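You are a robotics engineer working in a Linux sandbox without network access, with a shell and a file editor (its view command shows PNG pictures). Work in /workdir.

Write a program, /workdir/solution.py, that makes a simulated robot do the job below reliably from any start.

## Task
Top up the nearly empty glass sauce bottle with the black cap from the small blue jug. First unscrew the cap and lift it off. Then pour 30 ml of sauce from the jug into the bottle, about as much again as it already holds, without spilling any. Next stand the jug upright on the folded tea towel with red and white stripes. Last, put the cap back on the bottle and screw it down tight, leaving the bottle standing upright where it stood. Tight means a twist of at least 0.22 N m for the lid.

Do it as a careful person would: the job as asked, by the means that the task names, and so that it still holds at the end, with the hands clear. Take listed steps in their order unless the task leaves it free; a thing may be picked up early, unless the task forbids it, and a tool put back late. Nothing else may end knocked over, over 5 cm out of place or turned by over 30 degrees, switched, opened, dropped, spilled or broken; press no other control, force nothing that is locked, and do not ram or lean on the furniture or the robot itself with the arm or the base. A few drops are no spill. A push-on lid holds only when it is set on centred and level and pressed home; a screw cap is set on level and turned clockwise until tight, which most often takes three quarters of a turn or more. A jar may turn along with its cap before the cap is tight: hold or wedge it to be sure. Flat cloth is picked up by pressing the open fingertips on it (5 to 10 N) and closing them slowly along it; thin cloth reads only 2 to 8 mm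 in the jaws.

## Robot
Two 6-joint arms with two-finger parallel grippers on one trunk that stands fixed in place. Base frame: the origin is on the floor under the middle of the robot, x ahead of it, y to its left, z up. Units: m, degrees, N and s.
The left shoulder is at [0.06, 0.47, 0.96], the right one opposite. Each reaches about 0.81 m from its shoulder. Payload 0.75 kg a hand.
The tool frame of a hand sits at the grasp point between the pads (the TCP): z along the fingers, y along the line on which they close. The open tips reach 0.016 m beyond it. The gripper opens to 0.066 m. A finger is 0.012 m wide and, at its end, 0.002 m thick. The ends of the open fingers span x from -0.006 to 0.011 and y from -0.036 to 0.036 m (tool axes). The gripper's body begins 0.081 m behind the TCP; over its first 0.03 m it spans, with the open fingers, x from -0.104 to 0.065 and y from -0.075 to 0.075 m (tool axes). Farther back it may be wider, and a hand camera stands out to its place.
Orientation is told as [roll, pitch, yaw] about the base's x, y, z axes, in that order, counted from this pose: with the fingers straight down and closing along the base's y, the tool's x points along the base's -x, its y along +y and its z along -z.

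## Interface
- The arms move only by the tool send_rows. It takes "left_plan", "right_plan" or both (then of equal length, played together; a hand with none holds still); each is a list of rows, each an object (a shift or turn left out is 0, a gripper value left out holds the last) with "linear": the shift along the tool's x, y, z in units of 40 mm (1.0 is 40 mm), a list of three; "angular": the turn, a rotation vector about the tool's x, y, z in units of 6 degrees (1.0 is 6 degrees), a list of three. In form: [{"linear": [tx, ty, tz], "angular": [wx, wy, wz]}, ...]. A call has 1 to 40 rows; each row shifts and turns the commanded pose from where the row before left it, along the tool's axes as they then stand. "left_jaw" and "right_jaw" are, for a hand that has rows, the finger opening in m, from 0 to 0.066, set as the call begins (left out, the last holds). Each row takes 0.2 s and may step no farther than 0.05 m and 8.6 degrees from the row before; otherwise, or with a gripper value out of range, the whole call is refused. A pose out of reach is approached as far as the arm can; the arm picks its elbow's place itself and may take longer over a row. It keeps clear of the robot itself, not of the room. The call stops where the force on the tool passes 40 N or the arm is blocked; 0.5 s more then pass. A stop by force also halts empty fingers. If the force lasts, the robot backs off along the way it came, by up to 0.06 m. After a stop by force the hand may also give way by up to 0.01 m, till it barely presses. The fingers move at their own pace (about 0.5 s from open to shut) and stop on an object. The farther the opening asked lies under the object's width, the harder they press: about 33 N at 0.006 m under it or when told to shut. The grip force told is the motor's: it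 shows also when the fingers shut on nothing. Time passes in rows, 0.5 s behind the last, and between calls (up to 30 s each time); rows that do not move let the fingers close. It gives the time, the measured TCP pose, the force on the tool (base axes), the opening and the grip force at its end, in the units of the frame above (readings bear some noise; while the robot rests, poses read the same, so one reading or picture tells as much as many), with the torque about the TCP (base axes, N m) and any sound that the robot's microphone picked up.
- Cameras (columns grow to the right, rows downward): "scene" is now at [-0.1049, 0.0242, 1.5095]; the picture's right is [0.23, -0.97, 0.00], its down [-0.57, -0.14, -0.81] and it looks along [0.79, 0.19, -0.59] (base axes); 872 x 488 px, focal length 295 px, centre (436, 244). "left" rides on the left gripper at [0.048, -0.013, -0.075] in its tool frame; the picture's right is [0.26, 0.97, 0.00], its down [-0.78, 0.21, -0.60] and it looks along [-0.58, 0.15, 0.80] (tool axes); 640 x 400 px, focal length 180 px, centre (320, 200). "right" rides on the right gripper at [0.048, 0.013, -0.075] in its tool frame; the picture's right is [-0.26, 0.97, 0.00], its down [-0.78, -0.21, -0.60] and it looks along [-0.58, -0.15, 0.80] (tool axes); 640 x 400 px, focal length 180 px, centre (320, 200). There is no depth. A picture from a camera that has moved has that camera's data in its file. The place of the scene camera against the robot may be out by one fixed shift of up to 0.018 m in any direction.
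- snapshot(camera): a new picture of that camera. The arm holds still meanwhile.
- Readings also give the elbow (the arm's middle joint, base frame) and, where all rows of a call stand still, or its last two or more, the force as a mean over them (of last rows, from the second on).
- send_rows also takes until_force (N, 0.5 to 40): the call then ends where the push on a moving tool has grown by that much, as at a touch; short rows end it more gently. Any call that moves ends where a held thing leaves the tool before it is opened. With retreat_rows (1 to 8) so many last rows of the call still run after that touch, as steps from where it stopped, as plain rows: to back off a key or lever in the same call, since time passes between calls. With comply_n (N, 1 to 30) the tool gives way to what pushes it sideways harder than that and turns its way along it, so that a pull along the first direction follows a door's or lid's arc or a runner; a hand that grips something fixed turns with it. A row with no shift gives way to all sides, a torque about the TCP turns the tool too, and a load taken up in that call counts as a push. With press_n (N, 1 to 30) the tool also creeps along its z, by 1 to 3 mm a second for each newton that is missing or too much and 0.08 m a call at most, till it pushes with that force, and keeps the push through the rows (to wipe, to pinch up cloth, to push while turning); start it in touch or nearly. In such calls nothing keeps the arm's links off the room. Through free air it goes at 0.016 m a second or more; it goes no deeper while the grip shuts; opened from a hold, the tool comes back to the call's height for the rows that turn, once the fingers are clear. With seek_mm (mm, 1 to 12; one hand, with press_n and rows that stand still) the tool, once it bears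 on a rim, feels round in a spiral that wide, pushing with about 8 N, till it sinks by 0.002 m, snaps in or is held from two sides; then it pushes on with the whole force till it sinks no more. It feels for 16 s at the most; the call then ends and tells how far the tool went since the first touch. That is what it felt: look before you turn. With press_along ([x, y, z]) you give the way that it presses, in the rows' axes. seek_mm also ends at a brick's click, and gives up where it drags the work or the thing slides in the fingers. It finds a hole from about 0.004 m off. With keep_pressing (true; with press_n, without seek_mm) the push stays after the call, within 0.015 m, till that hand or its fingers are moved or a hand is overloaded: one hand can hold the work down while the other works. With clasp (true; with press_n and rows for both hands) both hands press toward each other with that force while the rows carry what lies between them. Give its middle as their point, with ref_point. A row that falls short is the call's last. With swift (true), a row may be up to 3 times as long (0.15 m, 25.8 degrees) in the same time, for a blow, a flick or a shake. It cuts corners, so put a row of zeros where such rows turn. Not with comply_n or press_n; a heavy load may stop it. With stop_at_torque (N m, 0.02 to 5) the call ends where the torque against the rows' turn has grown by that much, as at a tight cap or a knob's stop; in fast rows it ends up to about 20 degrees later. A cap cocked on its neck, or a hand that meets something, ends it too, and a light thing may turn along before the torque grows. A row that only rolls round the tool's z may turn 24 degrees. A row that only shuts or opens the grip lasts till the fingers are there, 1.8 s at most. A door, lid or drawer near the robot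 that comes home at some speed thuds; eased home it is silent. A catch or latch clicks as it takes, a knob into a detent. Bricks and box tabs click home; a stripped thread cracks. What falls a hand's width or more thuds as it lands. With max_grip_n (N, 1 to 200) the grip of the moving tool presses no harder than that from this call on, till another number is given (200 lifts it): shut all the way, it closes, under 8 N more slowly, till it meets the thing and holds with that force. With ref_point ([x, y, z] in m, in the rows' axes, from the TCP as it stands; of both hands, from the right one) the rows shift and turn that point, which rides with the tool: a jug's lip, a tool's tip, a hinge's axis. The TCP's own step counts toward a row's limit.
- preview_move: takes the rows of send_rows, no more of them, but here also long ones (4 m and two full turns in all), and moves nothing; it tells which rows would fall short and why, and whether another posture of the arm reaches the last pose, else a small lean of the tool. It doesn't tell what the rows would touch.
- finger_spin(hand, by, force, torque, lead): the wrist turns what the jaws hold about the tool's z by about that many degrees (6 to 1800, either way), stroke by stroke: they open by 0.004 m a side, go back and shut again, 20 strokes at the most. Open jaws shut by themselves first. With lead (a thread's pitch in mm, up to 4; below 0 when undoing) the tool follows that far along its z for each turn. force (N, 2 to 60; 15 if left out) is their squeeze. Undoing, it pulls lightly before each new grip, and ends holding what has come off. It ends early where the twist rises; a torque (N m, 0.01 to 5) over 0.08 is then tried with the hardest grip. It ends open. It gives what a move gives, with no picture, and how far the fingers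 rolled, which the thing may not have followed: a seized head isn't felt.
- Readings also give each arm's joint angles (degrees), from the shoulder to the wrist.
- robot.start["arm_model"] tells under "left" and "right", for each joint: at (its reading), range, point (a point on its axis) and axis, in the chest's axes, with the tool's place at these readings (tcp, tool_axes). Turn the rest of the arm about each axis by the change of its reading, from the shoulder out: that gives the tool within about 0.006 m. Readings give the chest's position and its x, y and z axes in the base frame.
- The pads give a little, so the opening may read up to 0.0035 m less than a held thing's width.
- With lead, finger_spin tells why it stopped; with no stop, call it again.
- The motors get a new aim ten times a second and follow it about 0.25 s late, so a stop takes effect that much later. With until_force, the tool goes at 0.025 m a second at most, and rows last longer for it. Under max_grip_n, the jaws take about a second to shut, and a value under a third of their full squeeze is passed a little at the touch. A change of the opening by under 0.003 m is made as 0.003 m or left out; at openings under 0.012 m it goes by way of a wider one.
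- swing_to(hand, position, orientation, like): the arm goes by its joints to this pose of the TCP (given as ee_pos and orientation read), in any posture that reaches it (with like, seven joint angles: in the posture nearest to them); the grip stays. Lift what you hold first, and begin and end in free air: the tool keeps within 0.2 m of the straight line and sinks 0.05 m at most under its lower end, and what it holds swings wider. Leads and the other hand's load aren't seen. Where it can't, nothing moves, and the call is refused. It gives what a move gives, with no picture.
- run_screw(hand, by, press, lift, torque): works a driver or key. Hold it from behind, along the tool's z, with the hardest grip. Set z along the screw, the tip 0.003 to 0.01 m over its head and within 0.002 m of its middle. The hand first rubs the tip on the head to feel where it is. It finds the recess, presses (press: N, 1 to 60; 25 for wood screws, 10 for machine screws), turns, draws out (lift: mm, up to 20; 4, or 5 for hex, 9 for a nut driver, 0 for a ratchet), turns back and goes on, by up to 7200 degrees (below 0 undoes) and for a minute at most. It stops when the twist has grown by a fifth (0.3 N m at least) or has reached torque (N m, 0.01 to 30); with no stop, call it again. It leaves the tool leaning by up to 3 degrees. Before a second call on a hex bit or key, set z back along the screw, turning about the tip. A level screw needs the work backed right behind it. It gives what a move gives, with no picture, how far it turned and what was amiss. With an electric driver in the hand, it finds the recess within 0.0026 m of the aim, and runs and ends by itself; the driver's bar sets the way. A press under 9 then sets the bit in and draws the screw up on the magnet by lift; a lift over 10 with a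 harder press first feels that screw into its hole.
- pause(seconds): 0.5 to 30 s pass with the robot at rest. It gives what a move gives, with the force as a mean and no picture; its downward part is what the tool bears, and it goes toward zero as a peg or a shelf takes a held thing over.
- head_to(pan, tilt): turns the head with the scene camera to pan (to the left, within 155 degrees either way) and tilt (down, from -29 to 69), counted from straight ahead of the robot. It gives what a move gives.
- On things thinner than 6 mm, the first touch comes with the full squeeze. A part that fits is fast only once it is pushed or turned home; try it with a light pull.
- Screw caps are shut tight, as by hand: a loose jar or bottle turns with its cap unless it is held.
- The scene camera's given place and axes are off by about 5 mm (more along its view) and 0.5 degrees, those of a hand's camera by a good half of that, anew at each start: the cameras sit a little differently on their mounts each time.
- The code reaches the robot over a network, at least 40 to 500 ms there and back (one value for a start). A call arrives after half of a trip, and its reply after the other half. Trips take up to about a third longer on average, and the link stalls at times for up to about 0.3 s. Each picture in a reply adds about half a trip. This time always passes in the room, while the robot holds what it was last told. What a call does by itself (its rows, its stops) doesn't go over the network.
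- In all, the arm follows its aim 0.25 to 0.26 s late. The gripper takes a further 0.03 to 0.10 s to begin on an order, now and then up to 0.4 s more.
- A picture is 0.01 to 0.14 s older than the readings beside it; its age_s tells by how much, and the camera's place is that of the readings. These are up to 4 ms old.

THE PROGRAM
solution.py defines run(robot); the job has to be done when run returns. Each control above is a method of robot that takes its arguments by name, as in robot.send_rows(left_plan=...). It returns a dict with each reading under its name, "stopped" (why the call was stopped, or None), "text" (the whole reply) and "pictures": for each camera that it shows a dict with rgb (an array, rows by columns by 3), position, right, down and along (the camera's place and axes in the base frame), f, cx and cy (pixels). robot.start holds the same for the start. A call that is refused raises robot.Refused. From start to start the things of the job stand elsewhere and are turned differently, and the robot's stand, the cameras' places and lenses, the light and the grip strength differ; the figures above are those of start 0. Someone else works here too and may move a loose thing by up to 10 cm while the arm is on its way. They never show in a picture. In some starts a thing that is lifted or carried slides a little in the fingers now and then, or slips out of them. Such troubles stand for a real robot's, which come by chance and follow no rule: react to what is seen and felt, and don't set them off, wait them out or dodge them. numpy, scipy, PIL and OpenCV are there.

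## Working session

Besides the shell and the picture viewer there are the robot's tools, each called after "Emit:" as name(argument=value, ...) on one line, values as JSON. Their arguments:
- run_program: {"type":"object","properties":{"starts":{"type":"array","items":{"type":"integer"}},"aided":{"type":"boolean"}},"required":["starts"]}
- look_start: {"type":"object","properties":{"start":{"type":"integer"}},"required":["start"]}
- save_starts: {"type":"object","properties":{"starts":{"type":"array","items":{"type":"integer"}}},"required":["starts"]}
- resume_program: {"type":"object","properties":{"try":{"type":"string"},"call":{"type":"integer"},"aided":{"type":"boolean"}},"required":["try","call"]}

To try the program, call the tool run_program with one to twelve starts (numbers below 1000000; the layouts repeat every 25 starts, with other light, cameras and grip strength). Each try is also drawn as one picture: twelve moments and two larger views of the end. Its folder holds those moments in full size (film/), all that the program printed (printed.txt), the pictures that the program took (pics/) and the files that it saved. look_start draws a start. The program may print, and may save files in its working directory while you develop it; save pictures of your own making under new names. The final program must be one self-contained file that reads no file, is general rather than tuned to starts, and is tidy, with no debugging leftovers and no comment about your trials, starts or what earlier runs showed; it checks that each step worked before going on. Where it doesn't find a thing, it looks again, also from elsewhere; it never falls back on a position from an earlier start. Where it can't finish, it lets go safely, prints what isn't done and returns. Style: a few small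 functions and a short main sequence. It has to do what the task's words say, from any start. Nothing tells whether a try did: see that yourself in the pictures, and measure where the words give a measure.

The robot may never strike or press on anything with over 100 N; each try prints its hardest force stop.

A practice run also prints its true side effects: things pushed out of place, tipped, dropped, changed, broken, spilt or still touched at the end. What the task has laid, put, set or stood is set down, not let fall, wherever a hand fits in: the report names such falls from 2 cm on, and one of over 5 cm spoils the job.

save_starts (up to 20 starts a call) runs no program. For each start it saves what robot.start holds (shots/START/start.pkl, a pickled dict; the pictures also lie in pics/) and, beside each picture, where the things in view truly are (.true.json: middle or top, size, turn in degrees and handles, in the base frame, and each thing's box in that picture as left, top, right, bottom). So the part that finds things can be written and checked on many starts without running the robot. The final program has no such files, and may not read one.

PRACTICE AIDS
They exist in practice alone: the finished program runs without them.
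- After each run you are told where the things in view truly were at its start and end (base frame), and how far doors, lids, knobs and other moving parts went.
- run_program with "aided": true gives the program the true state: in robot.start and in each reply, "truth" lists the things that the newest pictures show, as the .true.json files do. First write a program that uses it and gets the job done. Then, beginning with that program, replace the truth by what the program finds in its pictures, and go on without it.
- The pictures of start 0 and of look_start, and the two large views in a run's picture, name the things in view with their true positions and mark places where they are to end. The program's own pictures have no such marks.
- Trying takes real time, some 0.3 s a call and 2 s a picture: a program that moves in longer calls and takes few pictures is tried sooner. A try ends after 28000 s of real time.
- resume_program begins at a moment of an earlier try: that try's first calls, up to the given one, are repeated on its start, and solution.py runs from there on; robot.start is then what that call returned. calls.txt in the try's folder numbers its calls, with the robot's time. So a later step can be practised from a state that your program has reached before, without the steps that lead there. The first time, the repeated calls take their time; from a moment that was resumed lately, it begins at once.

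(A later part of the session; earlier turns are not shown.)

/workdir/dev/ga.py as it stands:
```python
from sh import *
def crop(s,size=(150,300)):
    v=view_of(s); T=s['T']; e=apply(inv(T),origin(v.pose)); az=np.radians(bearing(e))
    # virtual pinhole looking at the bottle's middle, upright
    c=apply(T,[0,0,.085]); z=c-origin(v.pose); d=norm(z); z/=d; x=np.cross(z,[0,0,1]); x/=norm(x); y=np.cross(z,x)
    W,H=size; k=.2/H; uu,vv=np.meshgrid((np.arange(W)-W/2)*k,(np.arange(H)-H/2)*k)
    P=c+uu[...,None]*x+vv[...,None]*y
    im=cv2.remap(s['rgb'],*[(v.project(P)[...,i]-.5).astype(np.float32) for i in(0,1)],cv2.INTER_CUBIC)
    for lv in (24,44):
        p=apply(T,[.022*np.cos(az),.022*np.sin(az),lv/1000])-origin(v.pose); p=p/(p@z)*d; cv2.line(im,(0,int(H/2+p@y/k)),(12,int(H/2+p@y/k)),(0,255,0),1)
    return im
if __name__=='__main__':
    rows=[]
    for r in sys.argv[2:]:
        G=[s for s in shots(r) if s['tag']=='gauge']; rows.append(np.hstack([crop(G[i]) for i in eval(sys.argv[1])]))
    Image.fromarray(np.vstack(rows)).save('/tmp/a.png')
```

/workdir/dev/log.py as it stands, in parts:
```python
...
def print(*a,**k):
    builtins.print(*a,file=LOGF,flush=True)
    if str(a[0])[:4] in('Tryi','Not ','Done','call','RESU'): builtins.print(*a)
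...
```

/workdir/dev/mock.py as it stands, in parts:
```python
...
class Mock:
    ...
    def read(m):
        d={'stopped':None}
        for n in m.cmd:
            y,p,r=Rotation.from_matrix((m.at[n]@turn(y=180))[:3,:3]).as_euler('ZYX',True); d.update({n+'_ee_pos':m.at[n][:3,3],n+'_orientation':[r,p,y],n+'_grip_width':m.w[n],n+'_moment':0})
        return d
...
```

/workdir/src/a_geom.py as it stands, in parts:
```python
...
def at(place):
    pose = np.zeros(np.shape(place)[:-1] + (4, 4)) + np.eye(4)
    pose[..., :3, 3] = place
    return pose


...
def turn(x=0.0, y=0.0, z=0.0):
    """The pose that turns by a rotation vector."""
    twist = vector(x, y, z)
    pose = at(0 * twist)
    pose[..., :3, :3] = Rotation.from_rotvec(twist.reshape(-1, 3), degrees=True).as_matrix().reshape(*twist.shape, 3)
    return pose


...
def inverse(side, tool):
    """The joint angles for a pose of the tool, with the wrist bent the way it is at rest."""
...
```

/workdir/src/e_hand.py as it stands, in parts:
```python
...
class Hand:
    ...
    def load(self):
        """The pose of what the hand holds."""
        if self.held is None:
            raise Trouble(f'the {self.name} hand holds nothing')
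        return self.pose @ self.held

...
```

```bash
cd /workdir; ls /tmp/rp_032* ; cat dev/replay.py; cat dev/gf.py; cat dev/gb.py; cat dev/log.py
```

```text
/tmp/rp_032_start0.pkl
/tmp/rp_032_start10.pkl
/tmp/rp_032_start12.pkl
/tmp/rp_032_start15.pkl
/tmp/rp_032_start16.pkl
/tmp/rp_032_start21.pkl
/tmp/rp_032_start3.pkl
/tmp/rp_032_start34.pkl
/tmp/rp_032_start39.pkl
/tmp/rp_032_start6.pkl
/tmp/rp_032_start7.pkl
import sys,glob,pickle,json,numpy as np,cv2
run=sys.argv[1]; R=f'/workdir/runs/{run}'
src=open(R+'/solution.py').read().split('# ---- development logging')[0]; g={}; exec(compile(src,'sol','exec'),g)
T=pickle.load(open(R+'/trace.pkl','rb')); f=open(R+'/shots.pkl','rb'); S=[]
while f.peek(1): S.append(pickle.load(f))
st=pickle.load(open(R+'/states.pkl','rb')); fits=iter([s for s in S if s['tag'] not in('gauge','stereo')]); byn={}
for s in S: byn.setdefault(s['n'],s)
first=min(st.values(),key=lambda v:v[0])
def rec(*a,**k): s=next(fits); return s['T'],s['q']
g['locate']=g['search']=rec
d0=st['lift_bottle'][1]; eyes=iter([d0['left']['eye'],d0['right']['eye']]); g['find_eye']=lambda v,tool,o:tool@next(eyes)
OUT=[]
class Rob:
    class Refused(Exception): pass
    def __init__(m):
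        m.n=0; m.start=dict(st['lift_bottle'][2]); p=dict(rgb=np.zeros((400,640,3)),f=180,cx=320,cy=200,right=[1,0,0],down=[0,1,0],along=[0,0,1],position=[0,0,0]); m.start['pictures']={'left':p,'right':p}
        m.start.update({k:v for k,v in S[0]['readings'].items()})
    def __getattr__(m,name):
        def call(**k):
            if m.n>=len(T): raise SystemExit
            t=T[m.n]; m.n+=1
            if t['name']!=name: print('diverged at',m.n,t['name'],name); raise SystemExit
            if name=='snapshot':
                s=byn[m.n]; c=s['cam']; return {'pictures':{k['camera']:dict(rgb=cv2.imdecode(s['png'],1),f=s['f'],cx=s['c'][0],cy=s['c'][1],right=c[:3,0],down=c[:3,1],along=c[:3,2],position=c[:3,3])}}
            if name=='send_rows':
                h=sys._getframe(1).f_locals['self']; held=None if h.held is None else {True:'handle'}.get(h.opening<.012,'collar' if h.opening>.055 else 'cap' if h.cover else 'bottle')
                OUT.append(dict(t,hand=h.name,aim=h.aim.copy(),bias=h.bias.copy(),held=held,rows=k[h.name+'_plan']))
            return t
        return call
try: g['run'](Rob())
except SystemExit: pass
finally: pickle.dump(OUT,open(f'/tmp/rp_{run}.pkl','wb')); print(run,len(OUT),OUT[-1]['n'],len(T))
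from ga import *
D=pickle.load(open('/tmp/gauges.pkl','rb'))
def soft(view): return cv2.GaussianBlur(view.tone,(0,0),.8)
def wall(view,bottle,levels,arc,slides=0):
    facing=bearing(apply(inv(bottle),origin(view.pose)))
    return view.project(apply(bottle,np.array([circle(level,22,facing+180+arc) for level in levels])))
def register(view,first,bottle):
    points=apply(bottle,np.vstack([circle(z,np.interp(z,[84,134],[27,15])) for z in range(50,156,2)]))
    slides=np.array(list(product(np.arange(-3,3.1,.25),repeat=2)))
    old,new=sample(soft(first),first.project(points)[None]),sample(soft(view),view.project(points)+slides[:,None])
    gain=np.median(old/new,1,keepdims=True)
    mis=np.abs(new*gain-old).mean((1,2)); k=mis.argmin()
    view.centre=view.centre+slides[k]
    return gain[k,0],slides[k],np.median(norm(new[k]*gain[k]-old[0],axis=1))
def gauge2(view,first,bottle,gain,noise,A=2.0,B=0.12):
    levels=np.arange(24,70,.25); eye=apply(inv(bottle),origin(view.pose))
    sight=np.linspace(-60,60,41); arc=bearing(eye)+180+sight; arc=arc[np.abs(wrap(bearing(eye)-sight))>82]
    points=apply(bottle,np.array([circle(level,21.5,arc) for level in levels]))
    d=norm(sample(soft(view),view.project(points))*gain-sample(soft(first),first.project(points)),axis=2)
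    p=ramp(d,A*noise+B,2*(A*noise+B))
    return levels[np.cumsum(p.mean(1)-.4).argmax()],p,d
if __name__=='__main__':
  rows=[]
  for k,G in D.items():
    first=view_of(G[0]); out=[]; ims=[]
    for s in G[1:12]:
        v=view_of(s); gain,sl,noise=register(v,first,G[0]['T']); lv,p,d=gauge2(v,first,G[0]['T'],gain,noise); out.append(f"{s['true']}:{lv:.1f}")
        im=cv2.resize(np.clip(d*100,0,255).astype(np.uint8),(130,184),interpolation=cv2.INTER_NEAREST); im=np.dstack([im]*3); cv2.line(im,(0,int((lv-24)*4)),(130,int((lv-24)*4)),(0,255,0)); im[:,-2:]=(0,0,255); im[-1:]=(0,0,255); ims.append(im[::-1])
    print(k,*out,sl,noise.round(2),p.shape[1]); rows.append(np.hstack(ims))
  Image.fromarray(np.vstack(rows)).save('/tmp/a.png')
from sh import *
import re
D={}
for r in sorted(glob.glob('../runs/032*')):
    name=r.split('/')[-1]; G=[s for s in shots(name) if s['tag']=='gauge']
    L=[l for l in open(r+'/log.txt') if ' gauge ' in l]; tl=[float(re.search(r"'tilt': ([\d.]+)",l).group(1)) for l in L]
    if not G: continue
    n=([i for i in range(1,len(tl)) if tl[i]<tl[i-1]]+[len(tl)])[0]
    T={t['n']:t for t in pickle.load(open(r+'/trace.pkl','rb'))}
    for s,t in zip(G,tl): s['tilt']=t; s['true']=[x for x in s['truth'] if x['name']=='cream jug'][0]['tilt']; s['clock']=[T[n]['clock'] for n in range(s['n'],0,-1) if 'clock' in T[n]][0]
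    D[name[9:]]=G[:n]; print(name,n,[(s['tilt'],s['true'],round(s['clock']-G[0]['clock'])) for s in G[:n]][4:11])
pickle.dump(D,open('/tmp/gauges.pkl','wb'))


# ---- development logging
import pickle, time, traceback, sys, base64, copy
np.set_printoptions(suppress=True, linewidth=200, precision=4)
SHOTS, LAST, STATES, SPENT, TIMES = [], {}, {}, {}, []
import builtins; LOGF=open('log.txt','w')
def print(*a,**k):
    builtins.print(*a,file=LOGF,flush=True)
    if str(a[0])[:4] in('Tryi','Not ','Done','call','RESU'): builtins.print(*a)
def thing(name):
    l=[x for x in LAST.get('truth') or [] if x['name']==name and x['centre'][0]<.78]
    return l[0] if l else None
def true(*names):
    return ' '.join(f"{n[:5]}{np.round(np.array(t['centre'])*1000).astype(int)}y{t.get('yaw')}t{t.get('tilt')}" for n in names or ('hot sauce bottle','cream jug','lid') for t in [thing(n)] if t)
def caller(k=2):
    f=sys._getframe(k); names=[]
    while f and f.f_code.co_name not in ('run','_run'): names.append(f.f_code.co_name); f=f.f_back
    return '/'.join(n for n in names[::-1] if n not in('find','<lambda>','<genexpr>','<listcomp>','attempt','wrapped','take','pick'))
SF=open('shots.pkl','wb'); TRACE=[]
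def keep(tag,view,shape,T,q,guess=None,a=()):
    SHOTS.append(0); pickle.dump(dict(tag=tag.split('/')[0],n=LAST['n'],png=cv2.imencode('.png',view.rgb.astype(np.uint8))[1],cam=view.pose,f=view.focal,c=view.centre,clear=np.packbits(view.clear.astype(np.uint8)),T=T,guess=guess,args=a,q=q,shape=[tuple(p) for p in shape],truth=LAST.get('truth'),readings={k:v for k,v in LAST.items() if k[:5] in('left_','right')}),SF); SF.flush()
def nums(k,*names):
    f=sys._getframe(k+1); return {a:round(float(b),1) for a,b in f.f_locals.items() if a in names}
_locate=locate
def locate(view,shape,guess,*a,**k):
    T,q=_locate(view,shape,guess,*a,**k); tag=caller()
    print(f"[{LAST.get('n')}] #{len(SHOTS)} {tag} q{q:.2f}",((middle_of(shape,T)-middle_of(shape,guess))*1000).round().astype(int),spin(T@inv(guess)).round().astype(int),true() if VERBOSE else '',flush=True)
    keep(tag,view,shape,T,q,guess,a)
    return T,q
_search=search
def search(view,shape,near=None):
    T,q=_search(view,shape,near); tag=caller()
    print(f"[{LAST.get('n')}] #{len(SHOTS)} {tag} scene q{q:.2f}",(T[:2,3]*1000).round(),round(bearing(T[:3,0])),'' if near is None else ((T[:3,3]-near)*1000).round()); keep(tag,view,shape,T,q)
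    return T,q
_choose=choose
def choose(what,table,*choices):
    r=_choose(what,table,*choices); print('plan',what,[x[:2,3] if isinstance(x,np.ndarray) else int(x) for x in r],round(table.max(),2)); return r
_withdraw=withdraw
def withdraw(job):
    a=nums(1,'touch','rim','sunk','resisted'); _withdraw(job); print(f"[{LAST['n']}] withdraw",a,'capped',job.capped,'turned',round(job.turned),true())
_relax=Hand.relax
def relax(self):
    print(f"[{LAST['n']}]",caller(),nums(1,'touch','rim','sunk'),(np.array(sys._getframe(1).f_locals.get('lags',[]))*1000).round().astype(int),LAST[self.name+'_ft_force']); _relax(self)
Hand.relax=relax
_twist=twist
def twist(job,to,**k):
    r=_twist(job,to,**k); print(f"[{LAST['n']}] twist",r[0],round(r[1]),LAST['left_moment']); return r
_gauge=gauge
def gauge(view,bottle,about):
    r=_gauge(view,bottle,about); me=sys._getframe(1).f_locals['self']; print(f"[{LAST['n']}] #{len(SHOTS)} gauge {r:.1f}",nums(1,'tilt','error','missing'),'lean',round(lean(me.jug),1),'lip',(apply(turn(z=-me.heading)@me.jug,LIP)*1000).round(1),true('hot sauce bottle','cream jug')); keep('gauge',view,BOTTLE[1:],bottle,0,me.jug); return r
_align=Pour.align
def align(self,*a):
    b=self.jug; _align(self,*a); print(f"[{LAST['n']}] aligned lip",*[(apply(turn(z=-self.heading)@j,LIP)*1000).round(1) for j in(b,self.jug)],spin(turn(z=-self.heading)@self.jug).round(),true('hot sauce bottle','cream jug'))
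Pour.align=align
_look=Pour.look
def look(self,lookout=None):
    v=_look(self,lookout)
    if lookout is not None: keep('stereo',v,JUG,self.jug,0,inv(upright(self.bottle))@self.bottle)
    return v
Pour.look=look
_best=best
def best(fits):
    fits=list(fits); r=_best(fits)
    if sys._getframe(1).f_code.co_name=='align': print('  stereo',np.round([q for _,q in fits],2),(np.array([apply(T,LIP)-apply(r[0],LIP) for T,_ in fits])*1000).round().astype(int)[:,:2].tolist())
    return r
class Spy:
    def __init__(s,r): s.r=r; s.start=r.start; s.Refused=r.Refused; LAST.update(r.start); LAST['n']=0
    def __getattr__(s,name):
        def call(**k):
            t=time.time(); x=getattr(s.r,name)(**k); SPENT[name]=round(SPENT.get(name,0)+time.time()-t,1); TIMES.append((LAST['n']+1,caller(),round(time.time()-t,1),round(x.get('clock',0)-LAST['clock'],1))); LAST['n']+=1; LAST.update({a:b for a,b in x.items() if a!='pictures'})
            extra=[l[:160] for l in x['text'].split('\n') if any(w in l.lower() for w in('sound','stopped','hear','short'))]
            TRACE.append(dict(n=LAST['n'],name=name,who=caller(),args={a:b for a,b in k.items() if 'plan' not in a},**{a:b for a,b in x.items() if a not in('pictures','text')}))
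            if extra: print(f"[{LAST['n']}]",caller(),extra)
            return x
        return call
_grip=Hand.grip
def grip(self,opening):
    w=_grip(self,opening); print(f"[{LAST['n']}]",caller(),self.name,'grip',w,true()); return w
Hand.grip=grip
VERBOSE=False; RESUME=None; UNTIL=None
def save(job,name):
    d={k:v for k,v in vars(job).items() if k not in('robot','left','right')}
    for h in (job.left,job.right): d[h.name]={k:v for k,v in vars(h).items() if k not in('robot','readings')}
    STATES[name]=(LAST['n'],copy.deepcopy(d),dict(job.left.readings,pictures=None,text=None)); print('== ',name,'at call',LAST['n'],flush=True)
def wrapped(step):
    def wrapped(job):
        if UNTIL==step.__name__: save(job,UNTIL); raise SystemExit
        save(job,step.__name__); return step(job)
    wrapped.__name__=step.__name__; wrapped.__doc__=step.__doc__
    return wrapped
_run=run
def run(robot):
    global STEPS
    t0=time.time(); spy=Spy(robot)
    STEPS=[wrapped(s) for s in STEPS]
    try:
        if RESUME:
            name,(n,d,readings)=pickle.loads(base64.b64decode(RESUME)); LAST['n']=n; readings.update(robot.start)
            job=SimpleNamespace(**d,robot=spy)
            for side in ('left','right'):
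                h=Hand.__new__(Hand); vars(h).update(d[side],robot=spy,readings=readings); setattr(job,side,h)
            if 'experiment' in globals(): experiment(job)
            else:
                for step in STEPS[[s.__name__ for s in STEPS].index(name):]: step(job)
        else: _run(spy)
    except SystemExit: pass
    except Exception: traceback.print_exc(file=LOGF); builtins.print(traceback.format_exc()[-300:])
    finally:
        open('times.txt','w').write('\n'.join(' '.join(map(str,t)) for t in TIMES)); pickle.dump(TRACE,open('trace.pkl','wb')); pickle.dump(STATES,open('states.pkl','wb')); print('calls',LAST['n'],'clock',LAST['clock'],'real',round(time.time()-t0),SPENT,'cpu',round(time.process_time()),'MB',__import__('resource').getrusage(0).ru_maxrss//1000,time.strftime('%T',time.gmtime(t0)))
```

```bash
cd /workdir; cat dev/mock.py; ls runs | tail -15; ls runs/032*
```

```text
import sys,os,json,pickle,time
from PIL import Image
for _f in ('a_geom','b_vis','c_fit','d_scene','e_hand','f_plan','g_job'): exec(compile(open(f'/workdir/src/{_f}.py').read(),f'/workdir/src/{_f}.py','exec'))
from scipy.spatial import cKDTree
from scipy.spatial.transform import Rotation
np.set_printoptions(suppress=True,linewidth=200,precision=3)
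PLAY=PLAY*0; SAG=SAG*0
V='-v' in sys.argv
def load(f):
    d=json.load(open(f[:-4]+'.json')); d['rgb']=np.array(Image.open(f).convert('RGB')); return d
def dense(lo,hi,n=12): 
    g=[np.linspace(a,b,max(2,int(abs(b-a)/n)+2)) for a,b in zip(lo,hi)]; return np.array(list(product(*g)))/1000
BODY=np.vstack([dense((-26,-75,-111),(27,75,-81)),dense((40,-25,-92),(62,25,-72)),dense((-110,-21,-140),(-70,21,-95)),dense((-70,-21,-125),(40,21,-85)),dense((-35,-35,-240),(35,35,-111))])
def fingers(w): return np.vstack([apply(shift(y=s*w/2),dense((-a,s*b,z0),(a,s*c,z1),8)) for s in(1,-1) for a,b,c,z0,z1 in((6,0,3,0,16),(12,2,12,-20,0),(22,5,26,-72,-25))])
PTS={'bottle':np.vstack([circle(z,np.interp(z,[0,84,110,134,168],[24,24,19.5,12,12]),AROUND[::2]) for z in np.arange(0,169,4)]),
 'jug':np.vstack([(1-t)*p[:48]+t*p[48:] for p in JUG_BODY for t in (0,.25,.5,.75,1)]+JUG_HANDLE+[circle(0,15)]),'cap':np.vstack([circle(z,14.6,AROUND[::2]) for z in (156,163,171)])}
class Mock:
    class Refused(Exception): pass
    def __init__(m,s):
        m.s=s; t=json.load(open(f'/workdir/shots/{s}/pics/000_scene.true.json'))['things']; g=lambda n:[x for x in t if x['name']==n][0]
        b,j,w=g('hot sauce bottle'),g('cream jug'),g('folded tea towel'); m.start=pickle.load(open(f'/workdir/shots/{s}/start.pkl','rb'))
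        m.T={'bottle':shift(*b['centre'][:2],.915)@turn(z=b['yaw']-90),'jug':shift(*j['centre'][:2],.915)@turn(z=j['yaw']+180)@shift(.018)}; m.T['cap']=m.T['bottle'].copy(); m.T0=dict(m.T)
        m.towel=shift(*w['centre'][:2],.915)@turn(z=w['yaw']); S=[]
        for x in t:
            if x['name'] in('date stamp','empty seltzer can','empty carton','folded tea towel','dirty plate'): S.append((x['name'][-5:],apply(shift(*x['centre'])@turn(z=x['yaw']),dense(-500*np.array(x['size']),500*np.array(x['size']),8))))
            if x['name']=='can crusher ram':
                S.append(('crusher',dense((-50,-50,0),(50,50,300))+[*x['centre'][:2],.915]))
                S+=[('carton',dense((-48,-48,0),(48,48,235))+[x['centre'][0]+.072,x['centre'][1]-.4-.115*k,.915]) for k in range(3)]
        m.static=[(n,cKDTree(p)) for n,p in S]
        m.pic=load(f'/workdir/shots/{s}/pics/000_scene.png'); B,J=pickle.load(open(f'/workdir/shots/{s}/found.pkl','rb')); m.off=(B-m.T['bottle'])[:3,3]; v=View(m.pic)
        mask=cv2.dilate(sum(v.silhouette([x for part in sh for x in part[0]],shift(*m.off)@T) for sh,T in((BOTTLE,m.T['bottle']),(JUG,m.T['jug']))),disc(3)); m.bare=cv2.inpaint(m.pic['rgb'],(mask>0).astype(np.uint8),3,cv2.INPAINT_TELEA)
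        m.cmd={n:shift(.3004,.47*k,1.158)@turn(y=180) for n,k in(('left',1),('right',-1))}; m.at=dict(m.cmd); m.w={'left':.066,'right':.066}; m.hold={'left':None,'right':None}
        m.on=True; m.thread=280; m.level=24; m.near={}; m.clock=0; m.calls=0; m.step=''; m.lee={}; m.start.update(m.read())
    def read(m):
        d={'stopped':None}
        for n in m.cmd:
            y,p,r=Rotation.from_matrix((m.at[n]@turn(y=180))[:3,:3]).as_euler('ZYX',True); d.update({n+'_ee_pos':m.at[n][:3,3],n+'_orientation':[r,p,y],n+'_grip_width':m.w[n],n+'_moment':0})
        return d
    def head_to(m,**k): pass
    def pause(m,seconds): m.clock+=seconds
    def snapshot(m,camera):
        m.clock+=1
        if camera!='scene': return {'pictures':{camera:m.start['pictures'][camera]}}
        p=dict(m.pic,rgb=m.bare.copy()); v=View(p); held=[h[0] for h in m.hold.values() if h]
        if 'jug' not in held: p['rgb'][v.silhouette(JUG_BODY+JUG_HANDLE,shift(*m.off)@m.T['jug'])>0]=(40,80,180)
        if 'bottle' not in held: p['rgb'][v.silhouette(BOTTLE[3].pieces+BOTTLE[4].pieces,shift(*m.off)@m.T['bottle'])>0]=(150,30,20)
        return {'pictures':{'scene':p}}
    def note(m,key,d,who):
        key=(m.step,key)
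        if not who.split('/')[-1].startswith('grip') and d<m.near.get(key,(9,))[0]: m.near[key]=(d,who)
    def send_rows(m,**k):
        n='left' if 'left_plan' in k else 'right'; o='right' if n=='left' else 'left'; side=1 if n=='left' else -1; jaw=k.get(n+'_jaw'); m.calls+=1; stopped=None; m.clock+=.8
        f=sys._getframe(1); names=[]
        while f.f_code.co_name not in('attempt','run'): names.append(f.f_code.co_name); f=f.f_back
        who='/'.join(x for x in names[-2::-1] if x not in('send','follow','wrapped'))+str(m.calls)
        if jaw: m.w[n]=jaw; m.hold[n]=None
        elif jaw==0:
            tcp=m.at[n][:3,3]; name=min(m.T,key=lambda x:norm(apply(m.T[x],PTS[x])-tcp,axis=1).min()); p=apply(inv(m.T[name]),tcp); name=name if name=='jug' else 'cap' if p[2]>.165 else 'bottle'; m.hold[n]=(name,inv(m.at[n])@m.T[name])
            m.w[n]={'cap':.0286,'bottle':.046 if p[2]<.1 else .024,'jug':.009 if p[0]<-.045 else .06}[name]
        for row in k[n+'_plan']:
            q0=inverse(side,m.at[n]); m.clock+=.2; a=np.array(row.get('angular',[0,0,0]))*6; m.cmd[n]=m.cmd[n]@shift(*np.array(row.get('linear',[0,0,0]))*.04)@turn(*a); m.at[n]=m.cmd[n]; h=m.hold[n]
            if h and h[0]=='cap':
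                c=inv(m.T['bottle'])@m.at[n]@h[1]; r=np.hypot(*apply(c,[0,0,.1558])[:2])
                if 'roll' in names and r<.004:
                    m.thread=np.clip(m.thread+a[2],-10,999); m.on=m.thread>0
                    if m.thread>280 and a[2]>0: stopped='torque'
                low=apply(c,[0,0,.1558])[2]; floor=.1665 if lean(c)>5 else .1585
                if m.on: m.at[n]=shift(*m.T['bottle'][:3,2]*(.1558-low))@m.at[n]
                elif r<.02 and low<floor: m.at[n]=shift(*m.T['bottle'][:3,2]*(floor-low))@m.at[n]
            elif h:
                T=m.at[n]@h[1]; q=apply(inv(m.towel),T[:3,3]); floor=.932 if abs(q[0])<.083 and abs(q[1])<.108 else .915
                if T[2,3]<floor: m.at[n]=shift(z=floor-T[2,3])@m.at[n]
            if h: m.T[h[0]]=m.at[n]@h[1]
            if m.on and not(m.hold['left'] and m.hold['left'][0]=='cap'): m.T['cap']=m.T['bottle']
            q=inverse(side,m.at[n]); e=np.r_[q-LOWEST,HIGHEST-q]; key=(m.step,n[0]+str(e.argmin()%6+1))
            if e.min()<m.lee.get(key,(1e9,))[0]: m.lee[key]=(e.min(),who)
            if q[2]<m.lee.get((m.step,n[0]+'elbow'),(1e9,))[0]+40: m.lee[(m.step,n[0]+'elbow')]=(q[2]-40,who)
            dq=q-q0; need=62 if h and h[0]=='jug' else 47 if h and h[0]=='bottle' else 41
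            if dq[1]*dq[2]<0 and min(abs(dq[1:3]))>.05 and q[2]-need<m.lee.get((m.step,n[0]+'both'),(1e9,))[0]: m.lee[(m.step,n[0]+'both')]=(q[2]-need,who)
            m.level=max(m.level,24+(lean(m.T['jug'])-45)*2.15/1.51)
            def cloud(n):
                s=1 if n=='left' else -1; a,b=inverse(s,m.at[n])[:2]; el=(at(root(s))@turn(z=-s*a)@turn(y=b+CRANK)@shift(z=UPPER_ARM))[:3,3]; wr=apply(m.at[n],[0,0,-WRIST])
                return np.vstack([apply(m.at[n],BODY)]+[el+t*(wr-el)+np.vstack([np.eye(3),-np.eye(3)])*.04 for t in np.linspace(0,1,9)]),apply(m.at[n],fingers(m.w[n]))
            body,fing=cloud(n); mine=[(n[0].upper(),body),(n[0]+'fing',fing)]+([(h[0],apply(m.T[h[0]],PTS[h[0]]))] if h else [])
            others=m.static+[(o[0].upper(),cKDTree(np.vstack(cloud(o))))]+[(x,cKDTree(apply(m.T[x],PTS[x]))) for x in m.T if not(h and h[0]==x) and not(x=='cap' and m.on)]
            for a_,P in mine:
                if a_ not in m.T or not{'lower','lift_off','hoist'}&set(names): m.note(a_+'-counter',P[P[:,0]>.27,2].min(initial=9)-.915,who)
                for b_,tree in others:
                    if {a_,b_}=={'cap','bottle'} or (b_ in 'LR' and a_ in m.T and m.hold[o] and 'jug' not in (a_,m.hold[o][0])) or (a_,b_)==('jug','towel') and 'lower' in names: continue
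                    if a_[1:]=='fing' and b_ in m.T and ({'take','let_go','roll','withdraw','seat_cap'}&set(names) or h and h[0]=='cap' and m.on): continue
                    m.note(a_+'-'+b_,tree.query(P,distance_upper_bound=.05)[0].min(),who)
            if stopped: m.cmd[n]=m.at[n]; break
        return dict(m.read(),stopped=stopped)
def which(shape): return M.T['jug' if shape[0].colour=='blue' else 'bottle']
def framed(view): return inv(upright(M.T['bottle'])) if view.pose[2,3]<.6 else np.eye(4)
def visible(view,shape,T):
    o=[(len(P),sample(view.clear,view.project(P)[None]).sum()) for _,P,_ in outlines(view,shape,T,3) if len(P)]; return sum(b for a,b in o)/max(1,sum(a for a,b in o))
def locate(view,shape,*a):
    T=framed(view)@which(shape); key=(M.step,shape[0].colour=='blue',sys._getframe(2).f_code.co_name); v=visible(view,shape,T); M.vis[key]=min(M.vis.get(key,1),v)
    if key[2] in('track','align'): M.vis[key+('lip',)]=min(M.vis.get(key+('lip',),1),sample(view.clear,view.project(apply(T,LIP))[None,None])[0,0])
    return T,.5
def search(view,shape,near=None): return shift(*M.off)@which(shape),.5
def fit(views,shape,*a):
    if len(views)>1: M.vis[(M.step,True,'second')]=min(M.vis.get((M.step,True,'second'),1),visible(views[1],shape,framed(views[1])@which(shape)))
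    return framed(views[0])@which(shape),.5
_gauge=gauge
def gauge(v,b,a): _gauge(v,b,a); return M.level
def find_eye(view,tool,opening): return tool@{1:put(turn(-31.14,-23.99,72.45),np.array([.0482,-.0128,-.0747])),-1:put(turn(-25.67,-33.38,100.81),np.array([.0482,.0128,-.0747]))}[int(np.sign(tool[1,3]))]
_choose,_attempt,_print=choose,attempt,print
def choose(what,table,*choices):
    r=_choose(what,table,*choices); t=f"{what.split()[0][:5]}{what.split()[-1][:3]}={table.max():.2f}"+(str([int(x) for x in r]).replace(' ','') if what=='pour' else '')
    if t not in PL and (table.max()<.6 or what=='pour'): PL.append(t)
    if V: _print('plan',what,[x[:2,3] if isinstance(x,np.ndarray) else x for x in r],table.max())
    return r
_ph=plan_height
def plan_height(s,g,a,b):
    h=_ph(s,g,a,b); PL.append(f'jug{b[:2,3].round(2)}h{h}'); return h
def attempt(step,job): M.step=step.__name__; return _attempt(step,job)
def print(*a):
    if V or a[0][:3] in('Try','Not') and a[0] not in PL0: _print(*a); PL0.append(a[0])
if os.environ.get('EXTRA'): exec(os.environ['EXTRA'])
for s in eval(sys.argv[1]):
    M=Mock(s); M.vis={}; PL=[]; PL0=[]; t0=time.time(); run(M)
    d=inv(M.T0['bottle'])@M.T['bottle']
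    _print(f'== {s} calls {M.calls} clock {M.clock:.0f} {time.time()-t0:.0f}s off {norm(d[:3,3])*1000:.0f} yaw {spin(d)[2]:.0f}',*PL)
    _print('   ',*[f'{k[0]}:{k[1]}={v[0]*1000:.0f}({v[1]})' for k,v in M.near.items() if v[0]<.018 and k[1] not in('jug-bottle','lfing-R') or v[0]<.004],*[f'{k[0]}:{k[1]}={v[0]:.0f}deg({v[1]})' for k,v in M.lee.items() if v[0]<-1],
      *[f'vis{k[0][:4]}{"J" if k[1] else "B"}{"".join(k[2:])}={v:.2f}' for k,v in M.vis.items() if v<(.04 if k[0]=='pour' else .2)],flush=True)
031_start24
031_start3
031_start5
032_start0
032_start10
032_start12
032_start15
032_start16
032_start21
032_start3
032_start34
032_start39
032_start47
032_start6
032_start7
runs/032_start0:
calls.txt
film
film.png
log.txt
pics
printed.txt
shots.pkl
solution.py
states.pkl
times.txt
trace.pkl

runs/032_start10:
calls.txt
film
film.png
log.txt
pics
printed.txt
shots.pkl
solution.py
states.pkl
times.txt
trace.pkl

runs/032_start12:
calls.txt
film
film.png
log.txt
pics
printed.txt
shots.pkl
solution.py
states.pkl
times.txt
trace.pkl

runs/032_start15:
calls.txt
film
film.png
log.txt
pics
printed.txt
shots.pkl
solution.py
states.pkl
times.txt
trace.pkl

runs/032_start16:
calls.txt
film
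film.png
log.txt
pics
printed.txt
shots.pkl
solution.py
states.pkl
times.txt
trace.pkl

runs/032_start21:
calls.txt
film
film.png
log.txt
pics
printed.txt
shots.pkl
solution.py
states.pkl
times.txt
trace.pkl

runs/032_start3:
calls.txt
film
film.png
log.txt
pics
printed.txt
shots.pkl
solution.py
states.pkl
times.txt
trace.pkl

runs/032_start34:
calls.txt
film
film.png
log.txt
pics
printed.txt
shots.pkl
solution.py
states.pkl
times.txt
trace.pkl

runs/032_start39:
calls.txt
film
film.png
log.txt
pics
printed.txt
shots.pkl
solution.py
states.pkl
times.txt
trace.pkl

runs/032_start47:
calls.txt
film
film.png
log.txt
pics
printed.txt
shots.pkl
solution.py
states.pkl
times.txt
trace.pkl

runs/032_start6:
calls.txt
film
film.png
log.txt
pics
printed.txt
shots.pkl
solution.py
states.pkl
times.txt
trace.pkl

runs/032_start7:
calls.txt
film
film.png
log.txt
pics
printed.txt
shots.pkl
solution.py
states.pkl
times.txt
trace.pkl
```

```bash
cd /workdir/dev; cat > k1.py <<'EOF'
import pickle,sys,numpy as np
for _f in ('a_geom',): exec(open(f'/workdir/src/{_f}.py').read())
np.set_printoptions(suppress=True,linewidth=220,precision=1)
for s in eval(sys.argv[1]):
    O=pickle.load(open(f'/tmp/rp_032_start{s}.pkl','rb'))
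    idx=[i for i,o in enumerate(O) if o['held']=='handle']
    print('== start',s)
    for o in O[idx[0]-2:idx[0]+int(sys.argv[2])]:
        h=o['hand']; side=1 if h=='left' else -1
        r,p,y=o[h+'_orientation']; P=at(o[h+'_ee_pos'])@turn(z=y)@turn(y=p)@turn(x=r)@turn(y=180)
        q=inverse(side,P); a=inverse(side,o['aim'])
        print(o['n'],o['who'][-32:].ljust(32),h[0],len(o['rows']),'q',q,'aim-q',a-q,'F',np.array(o[h+'_ft_force']),'z',round(P[2,3]*1000),(o['stopped'] or '')[:30])
EOF
python3 k1.py "[0,34,15,16,21,7,3,6,10,12,39]" 7
```

```text
== start 0
101 fetch_jug/grasp/move/follow/send r 9 q [ 45.7  50.5  48.4  55.9  39.1 -98.6] aim-q [-0.  -0.6 -0.9  0.4  0.2  0.2] F [-4.5 -2.9 -0.7] z 964 
102 r/fetch_jug/grasp/grip/grip/send r 4 q [ 45.6  50.5  48.2  55.6  39.3 -98.7] aim-q [ 0.1 -0.7 -0.6  0.6 -0.1  0.3] F [-3.7 -3.2 -0.1] z 965 
103 h_jug/lift_off/climb/follow/send r 14 q [ 45.7  49.3  48.2  51.1  41.4 -93.8] aim-q [-0.1 -3.3 -0.4  1.2 -0.2 -0.4] F [-10.9 -10.8  -2.1] z 969 stopped in row 14 (right hand)
104 jug/park/hoist/climb/follow/send r 24 q [ 45.7  48.   48.5  47.5  43.9 -88.9] aim-q [ -0.  -23.3  -0.7 -10.5  14.6  16.5] F [8.3 6.8 3.8] z 973 stopped in row 8 (right hand):
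105 jug/park/hoist/climb/follow/send r 23 q [ 45.7  47.7  48.4  46.   44.8 -86.6] aim-q [ -0.  -24.4  -0.2 -10.6  16.9  17.5] F [-8.  -8.  -0.8] z 974 stopped in row 5 (right hand):
106 put_down/hoist/climb/follow/send r 23 q [ 45.7  47.5  48.1  45.1  45.6 -84.9] aim-q [  0.  -24.6  -0.1 -10.5  17.4  17.2] F [ 0.9 -0.4  1.5] z 976 stopped in row 5 (right hand):
== start 34
117 fetch_jug/grasp/move/follow/send r 5 q [ 39.4  46.   56.7  55.7  28.7 -36.2] aim-q [ 0.1 -1.3  0.3  1.4 -0.2 -0.8] F [ 8.4  6.3 -0.1] z 968 
118 r/fetch_jug/grasp/grip/grip/send r 4 q [ 39.6  45.9  56.7  56.1  28.6 -36.1] aim-q [-0.  -1.3  0.2  1.  -0.2 -0.9] F [13.6  9.7  0.6] z 970 
119 h_jug/lift_off/climb/follow/send r 14 q [ 39.5  44.7  57.   50.9  30.8 -31.2] aim-q [ 0.1 -3.6 -0.2  1.1 -0.2  0.8] F [25.6 19.1 -7.4] z 973 
121 jug/park/hoist/climb/follow/send r 23 q [ 39.5  43.6  57.3  46.9  33.4 -27.8] aim-q [  0.1 -24.4  -0.3 -14.2  15.9  21.2] F [-7.1 -6.   1.1] z 974 stopped in row 7 (right hand):
122 jug/park/hoist/climb/follow/send r 23 q [ 39.5  43.3  57.3  46.1  34.3 -26.7] aim-q [  0.2 -25.4   0.  -14.7  18.4  20.9] F [3.8 1.4 1.7] z 974 stopped in row 6 (right hand):
123 jug/park/hoist/climb/follow/send r 23 q [ 39.5  42.8  57.4  43.6  35.8 -23.7] aim-q [  0.1 -25.1   0.  -12.4  17.8  18.5] F [4.7 3.8 0.3] z 974 stopped in row 6 (right hand):
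124 put_down/hoist/climb/follow/send r 23 q [ 39.6  42.7  57.4  43.   36.9 -22.4] aim-q [  0.1 -25.5   0.  -12.7  18.8  18.6] F [ 0.5 -1.7  0.8] z 974 stopped in row 5 (right hand):
== start 15
114 fetch_jug/grasp/move/follow/send r 5 q [ 44.8  45.7  55.8  56.8  31.6 -96.5] aim-q [-0.  -1.1  0.3  1.1  0.1 -0.4] F [ 2.6  3.7 -0.9] z 976 
115 r/fetch_jug/grasp/grip/grip/send r 4 q [ 44.8  45.7  55.9  56.9  31.9 -96.9] aim-q [ 0.  -1.1  0.3  0.9 -0.2  0. ] F [1.8 2.5 0. ] z 976 
116 h_jug/lift_off/climb/follow/send r 14 q [ 44.7  44.5  55.8  52.5  34.2 -91. ] aim-q [ 0.1 -3.6  0.3  0.9 -0.5 -0.9] F [17.3 15.9 -6.2] z 982 
118 jug/park/hoist/climb/follow/send r 24 q [ 44.8  43.2  55.8  48.3  36.8 -85.3] aim-q [ -0.1 -24.5   0.1 -12.9  15.5  18.4] F [4.7 3.8 1.3] z 987 stopped in row 7 (right hand):
119 jug/park/hoist/climb/follow/send r 23 q [ 44.7  42.8  55.7  47.   38.1 -82.8] aim-q [  0.  -25.4   0.2 -13.2  17.5  19.1] F [-15.7 -13.8  -2.8] z 989 stopped in row 6 (right hand):
120 jug/park/hoist/climb/follow/send r 23 q [ 44.6  42.1  56.1  46.5  39.5 -80.9] aim-q [  0.  -25.2  -0.2 -12.9  17.7  18.9] F [-12.6 -11.   -2.5] z 991 stopped in row 6 (right hand):
121 put_down/hoist/climb/follow/send r 23 q [ 44.6  41.4  56.4  45.5  41.1 -78.5] aim-q [  0.  -25.2  -0.2 -11.8  17.5  17.8] F [-5.4 -5.3 -1. ] z 994 stopped in row 6 (right hand):
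== start 16
141 fetch_jug/grasp/move/follow/send r 5 q [  36.4   56.5   35.8   56.3   63.7 -106.3] aim-q [-0.  -1.7 -0.9  0.1  0.1  0.8] F [13.4  9.5 -1.1] z 960 
142 r/fetch_jug/grasp/grip/grip/send r 4 q [  36.3   56.6   35.6   56.4   63.7 -106.3] aim-q [ 0.1 -1.7 -0.7  0.   0.   0.9] F [ 0.5 -0.5  0.2] z 962 
143 h_jug/lift_off/climb/follow/send r 14 q [  36.2   55.2   36.2   54.9   65.6 -103. ] aim-q [ 0.  -3.9 -1.2  0.4  0.1  0.3] F [5.8 4.1 1.3] z 969 stopped in row 14 (right hand)
144 jug/park/hoist/climb/follow/send r 23 q [ 36.2  54.9  35.6  53.9  67.2 -99.9] aim-q [ -0.  -24.2   0.   -4.3  12.4  16. ] F [-12.9 -10.9  -1.5] z 972 stopped in row 6 (right hand):
145 jug/park/hoist/climb/follow/send r 23 q [ 36.1  54.7  35.3  53.5  68.3 -98.3] aim-q [  0.1 -24.3  -0.3  -4.3  13.2  17.2] F [-10.2  -9.   -1.2] z 974 stopped in row 6 (right hand):
146 put_down/hoist/climb/follow/send r 23 q [ 36.1  54.4  35.4  53.2  69.1 -96.9] aim-q [ -0.  -24.1  -0.8  -4.   13.5  17.2] F [9.4 6.  3.9] z 976 stopped in row 6 (right hand):
== start 21
113 fetch_jug/grasp/move/follow/send r 5 q [ 57.3  50.7  47.   43.1  28.9 -77.3] aim-q [-0.1 -1.1 -0.1  1.4 -0.1 -0.5] F [ -9.9 -13.2  -1.9] z 970 
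114 r/fetch_jug/grasp/grip/grip/send r 4 q [ 57.1  50.7  46.9  43.3  28.8 -77.9] aim-q [ 0.1 -1.1 -0.1  1.3  0.   0. ] F [-0.8 -1.4 -0.3] z 972 
115 h_jug/lift_off/climb/follow/send r 14 q [ 57.2  49.4  46.8  39.   31.9 -72.6] aim-q [-0.1 -3.3 -0.1  1.5 -0.3 -1.2] F [ 4.2  7.  -8.4] z 978 
117 jug/park/hoist/climb/follow/send r 24 q [ 57.2  48.   47.3  36.5  35.1 -68.8] aim-q [  0.  -23.4  -0.6 -10.4  17.1  14.3] F [ -8.1 -12.2  -0.5] z 981 stopped in row 7 (right hand):
118 jug/park/hoist/climb/follow/send r 23 q [ 57.   47.3  47.2  35.3  37.7 -66.4] aim-q [  0.1 -24.1  -0.1  -9.6  18.2  13.9] F [5.7 6.8 1.3] z 984 stopped in row 7 (right hand):
119 jug/park/hoist/climb/follow/send r 23 q [ 57.2  46.4  47.5  34.2  39.7 -64.1] aim-q [ -0.1 -24.   -0.4  -8.5  18.8  13. ] F [2.2 3.6 2.1] z 987 stopped in row 6 (right hand):
120 put_down/hoist/climb/follow/send r 23 q [ 57.1  45.1  47.9  32.   43.7 -60.9] aim-q [  0.1 -23.6  -0.5  -6.4  17.   11.3] F [ -9.6 -15.6  -3.1] z 989 stopped in row 8 (right hand):
== start 7
111 fetch_jug/grasp/move/follow/send r 5 q [ 76.1  36.9  73.1 -67.6  28.1  48. ] aim-q [ 0.  -1.8 -0.3  0.6 -0.1 -0.1] F [ 0.1  6.2 -2.1] z 967 
112 r/fetch_jug/grasp/grip/grip/send r 4 q [ 76.2  37.   72.9 -67.4  28.3  47. ] aim-q [-0.1 -1.9 -0.1  0.4 -0.4  0.9] F [ 0.7 -1.   0.4] z 968 
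113 h_jug/lift_off/climb/follow/send r 14 q [ 76.2  34.3  73.  -60.5  30.5  40.5] aim-q [-0.1 -3.1 -0.3  0.5 -0.4 -1.3] F [ 2.7  9.6 -6.7] z 987 
115 jug/park/hoist/climb/follow/send r 22 q [ 76.6  10.8  71.3 -35.5  49.1  10.5] aim-q [-0.4 -2.4 -0.4  0.1 -0.9 -1.2] F [ -0.5  -4.1 -12.5] z 1181 
116 h_jug/park/haul/move/follow/send r 24 q [  0.8 -45.7 121.6  49.6  63.1 -89.8] aim-q [-0.1 -0.6 -0.6  0.5 -0.1 -0.9] F [ 4.  -0.4 -4.5] z 1196 
118 pour/travel/swing/follow/send    l 40 q [  59.4    0.6   77.3    8.7   73.  -121.2] aim-q [-0.5 -0.9  0.2  1.  -0.2 -0.4] F [-6.2 11.1 -8.3] z 1150 
119 pour/travel/swing/follow/send    l 1 q [  59.4    0.6   77.5    8.7   72.9 -121.3] aim-q [-0.5 -0.9 -0.   1.  -0.1 -0.3] F [  4.9 -10.6   7.7] z 1148 
121 pour/move/follow/send            r 17 q [ 61.5 -28.2 117.2  37.4  34.2 -82.3] aim-q [-0.4 -1.1 -0.6  1.5 -0.2 -1.5] F [ -2.1  -3.3 -13.6] z 1172 
122 pour/steer/move/follow/send      r 24 q [ 54.4  -9.6  98.9  47.2  52.4 -71.7] aim-q [-0.2 -1.1 -0.5  1.1 -0.2 -0.9] F [-0.9 -2.6 -8.2] z 1163 
== start 3
112 fetch_jug/grasp/move/follow/send r 5 q [ 73.4  33.5  78.2 -56.3  13.3  31.2] aim-q [ 0.  -1.7 -0.5  0.9  0.  -0.5] F [ 0.9  5.4 -1.7] z 971 
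113 r/fetch_jug/grasp/grip/grip/send r 4 q [ 73.3  33.4  78.2 -56.3  13.5  31.5] aim-q [ 0.1 -1.6 -0.4  1.  -0.2 -0.9] F [1.7 7.8 0.1] z 972 
114 h_jug/lift_off/climb/follow/send r 14 q [ 73.4  30.6  78.1 -42.8  16.5  18.5] aim-q [ 0.1 -2.9 -0.5 -0.  -0.3 -0.8] F [ 3.   9.8 -7.6] z 991 
116 jug/park/hoist/climb/follow/send r 22 q [ 73.9  10.   70.7 -16.2  42.4 -10.3] aim-q [-0.4 -2.2 -0.1  0.9 -0.7 -1.5] F [ 3.7  7.6 -3.7] z 1190 
117 h_jug/park/haul/move/follow/send r 25 q [  2.  -45.8 120.9  49.3  62.3 -88.9] aim-q [ 0.1  0.  -0.6  0.5 -0.3 -0.7] F [ 1.  -1.5  0.3] z 1202 
118 h_jug/park/haul/move/follow/send r 5 q [  2.4 -43.6 120.8  47.9  61.9 -87.8] aim-q [-0.2 -0.4 -0.6  0.9 -0.3 -1. ] F [ 1.5 -4.1 -6.9] z 1191 
120 pour/travel/swing/follow/send    l 21 q [37.9 27.2 46.7 55.1 75.2 17. ] aim-q [-0.2 -0.8 -0.1  1.   0.1 -0.4] F [-10.2   7.4  -8. ] z 1191 
122 pour/move/follow/send            r 16 q [ 63.8 -28.3 114.2  14.6  32.3 -55.5] aim-q [-0.4 -0.9 -0.8  1.5 -0.3 -2. ] F [  0.6  -1.5 -10.6] z 1182 
123 pour/steer/move/follow/send      r 24 q [ 54.7 -11.7  99.9  39.3  45.2 -58.1] aim-q [-0.5 -1.  -0.8  1.2  0.2 -1.3] F [ 1.7  0.4 -4.8] z 1170 
== start 6
102 fetch_jug/grasp/move/follow/send r 9 q [ 77.5  43.1  62.4 -69.6  68.7 127.7] aim-q [ 0.  -1.2 -0.3  0.4 -0.   0.1] F [-1.8 -8.7 -1.2] z 976 
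103 r/fetch_jug/grasp/grip/grip/send r 4 q [ 77.5  43.1  62.4 -69.5  68.7 127.7] aim-q [ 0.  -1.2 -0.2  0.3 -0.   0. ] F [-2.4 -8.8  0.1] z 977 
104 h_jug/lift_off/climb/follow/send r 14 q [ 77.4  41.3  62.3 -68.1  69.8 123.3] aim-q [ 0.  -2.9 -0.4 -0.1  0.1  0.6] F [ 3.2 11.7 -6.8] z 991 
106 own/haul/stair/climb/follow/send r 8 q [ 77.4  39.8  62.4 -66.5  71.  119.2] aim-q [-0.  -2.8 -0.5 -0.4 -0.1  0.8] F [ 0.6  5.8 -7.6] z 1002 
107 own/haul/stair/climb/follow/send r 9 q [ 77.4  39.7  68.2 -69.6  68.9 126.4] aim-q [ 0.  -0.8 -0.1  1.  -0.5 -1.2] F [-0.2  0.   0.8] z 977 
108 f/set_down/haul/move/follow/send r 8 q [ 77.5  34.7  69.5 -65.2  71.4 116.4] aim-q [-0.1 -2.6 -0.8 -0.2 -0.1  0.5] F [ 1.2  2.8 -8.5] z 1007 
109 f/set_down/haul/move/follow/send r 5 q [ 77.5  33.2  68.7 -65.4  71.6 116.5] aim-q [-0.1 -2.7 -0.5 -0.2 -0.2  0.8] F [ 2.4  4.4 -6.9] z 1026 
110 own/haul/stair/climb/follow/send r 11 q [ 77.5  33.1  59.2 -62.9  75.6 107.2] aim-q [-0.1 -2.3 -1.1 -0.1  0.2  0.5] F [-0.2 -3.7 -8.9] z 1077 
111 own/haul/stair/climb/follow/send r 9 q [ 77.4  37.8  59.  -64.1  72.9 111.9] aim-q [-0.  -1.6 -0.7 -0.4  0.1  1. ] F [ 0.1  4.6 -2.4] z 1035 
== start 10
128 fetch_jug/grasp/move/follow/send r 5 q [ 75.8  28.5  87.8 -76.6  43.7  70.6] aim-q [ 0.1 -0.9 -0.7 -0.3  0.3  0.3] F [-0.8 -0.1 -1.9] z 970 
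129 r/fetch_jug/grasp/grip/grip/send r 4 q [ 75.8  28.5  87.8 -77.   43.7  71.2] aim-q [ 0.1 -0.9 -0.7  0.1  0.3 -0.3] F [ 1.5  2.9 -0.8] z 970 
130 h_jug/lift_off/climb/follow/send r 14 q [ 75.8  25.6  87.8 -72.3  44.5  66.7] aim-q [ 0.  -2.4 -0.7 -0.4  0.4 -1.2] F [ 3.5 14.1 -6.7] z 990 
132 jug/park/hoist/climb/follow/send r 23 q [ 75.8  11.2  71.2 -49.4  61.   32.3] aim-q [ 0.  -2.1 -0.7 -0.6 -0.2 -1. ] F [ 1.5  4.8 -6.1] z 1182 
133 h_jug/park/haul/move/follow/send r 21 q [  2.  -44.8 121.6  48.8  61.3 -88.2] aim-q [ 0.5 -0.3 -0.9  0.2 -0.5 -0.3] F [ 2.6 -0.9  0.5] z 1193 
135 pour/travel/swing/follow/send    l 40 q [  63.4   24.    43.6    6.4   82.1 -116.4] aim-q [-0.5 -0.3 -0.   0.9  0.  -0.2] F [-5.5 11.  -5.6] z 1153 
136 pour/travel/swing/follow/send    l 3 q [  63.4   23.9   43.6    6.5   82.1 -116.4] aim-q [-0.5 -0.2 -0.   0.9  0.1 -0.2] F [-0.4 -1.9 -0.7] z 1154 
138 pour/move/follow/send            r 19 q [  25.   -30.3  118.2   63.    81.1 -122.4] aim-q [ 0.2 -0.9 -0.4  1.  -0.3 -0.7] F [ 2.6  4.3 -1.2] z 1172 
139 pour/steer/move/follow/send      r 23 q [  25.7   -9.4  100.7   59.5   91.2 -101.7] aim-q [ 0.2 -0.9 -0.9  1.  -0.2 -0.6] F [-5.1 -2.1 -9.1] z 1158 
== start 12
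105 fetch_jug/grasp/move/follow/send r 9 q [ 73.7  23.8  94.5 -80.4  27.1  64.4] aim-q [-0.  -1.  -0.2 -0.8 -0.5  1.5] F [ -3.4 -10.4  -1.7] z 970 
106 r/fetch_jug/grasp/grip/grip/send r 4 q [ 73.7  23.9  94.5 -81.8  27.   65.7] aim-q [-0.  -1.  -0.2  0.6 -0.4  0.2] F [-0.4 -3.5  0.1] z 972 
107 h_jug/lift_off/climb/follow/send r 14 q [ 73.8  20.9  94.5 -73.1  28.2  56.7] aim-q [-0.1 -2.6 -0.5 -0.1 -0.4 -0.7] F [ 0.3  5.  -8.6] z 990 
109 jug/park/hoist/climb/follow/send r 22 q [ 74.1  11.5  70.9 -36.5  49.9  12.3] aim-q [-0.3 -2.7 -0.2  0.1 -0.5 -1. ] F [ 3.5 12.3 -1.7] z 1177 
110 h_jug/park/haul/move/follow/send r 23 q [  2.  -45.5 121.1  47.5  61.9 -87. ] aim-q [-0.4  0.2 -0.6  1.   0.2 -1.3] F [-0.1 -2.1 -3.3] z 1195 
112 pour/travel/swing/follow/send    l 24 q [35.2 31.3 42.5 49.6 65.9 24.5] aim-q [-0.2 -1.7  1.3  1.1 -0.5 -0.8] F [ 3.4 -3.   1.8] z 1178 
114 pour/move/follow/send            r 16 q [ 49.4 -19.3 110.1  37.6  33.3 -82.1] aim-q [-0.6 -1.  -0.7  1.6  0.  -1.9] F [ -4.4  -3.5 -12. ] z 1169 
115 pour/steer/move/follow/send      r 24 q [ 42.7  -0.9  90.5  47.1  51.9 -69.9] aim-q [-0.3 -1.2 -0.4  1.1 -0.1 -1. ] F [ 2.3  1.4 -3.1] z 1158 
116 pour/steer/move/follow/send      r 5 q [ 42.6  -1.   90.4  48.   51.6 -70.5] aim-q [-0.5 -1.4 -0.4  1.4  0.2 -1.5] F [ -7.3  -4.3 -12.2] z 1160 
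== start 39
127 fetch_jug/grasp/move/follow/send r 5 q [ 78.8  24.5  95.8 -89.8  24.1  71.2] aim-q [ 0.1 -1.3 -0.6 -0.   0.4  0.4] F [-1.5  0.4 -1.6] z 964 
128 r/fetch_jug/grasp/grip/grip/send r 4 q [ 78.7  24.5  95.9 -90.5  24.5  71.3] aim-q [ 0.2 -1.3 -0.6  0.7  0.   0.4] F [0.8 0.7 0.1] z 966 
129 h_jug/lift_off/climb/follow/send r 14 q [ 78.8  21.   96.  -80.7  24.7  61.9] aim-q [-0.  -2.5 -0.7  0.2  0.2 -1.7] F [ 1.8 15.9 -5.8] z 988 
131 jug/park/hoist/climb/follow/send r 22 q [ 78.9  12.2  71.6 -35.2  45.   10.1] aim-q [-0.1 -2.3 -1.  -0.6 -0.2 -0.9] F [-1.2  2.9 -7.1] z 1174 
132 h_jug/park/haul/move/follow/send r 25 q [  1.3 -44.8 120.9  47.8  63.1 -87. ] aim-q [-0.1 -1.1 -0.6  0.9 -0.3 -0.8] F [ 2.   3.7 -6.5] z 1192 
134 pour/travel/swing/follow/send    l 40 q [  62.4    6.9   68.6    7.2   74.3 -118.1] aim-q [-0.5  0.2 -0.3  1.  -0.2 -0.2] F [-6.6 14.1 -8.7] z 1154 
135 pour/travel/swing/follow/send    l 3 q [  62.5    7.    68.7    7.2   73.9 -118.1] aim-q [-0.5  0.2 -0.4  1.   0.1 -0.3] F [  5.  -10.3   9.3] z 1154 
137 pour/move/follow/send            r 16 q [ 55.2 -34.8 122.   43.4  40.9 -88.3] aim-q [-0.  -1.  -1.   0.3 -0.1 -0.5] F [-1.5  5.1 -4.1] z 1168 
138 pour/steer/move/follow/send      r 24 q [ 48.2 -14.8 105.3  51.3  57.5 -76.7] aim-q [ 0.1 -1.4 -0.7  0.6 -0.1 -0.6] F [ 2.6  6.1 -0.8] z 1156 
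```

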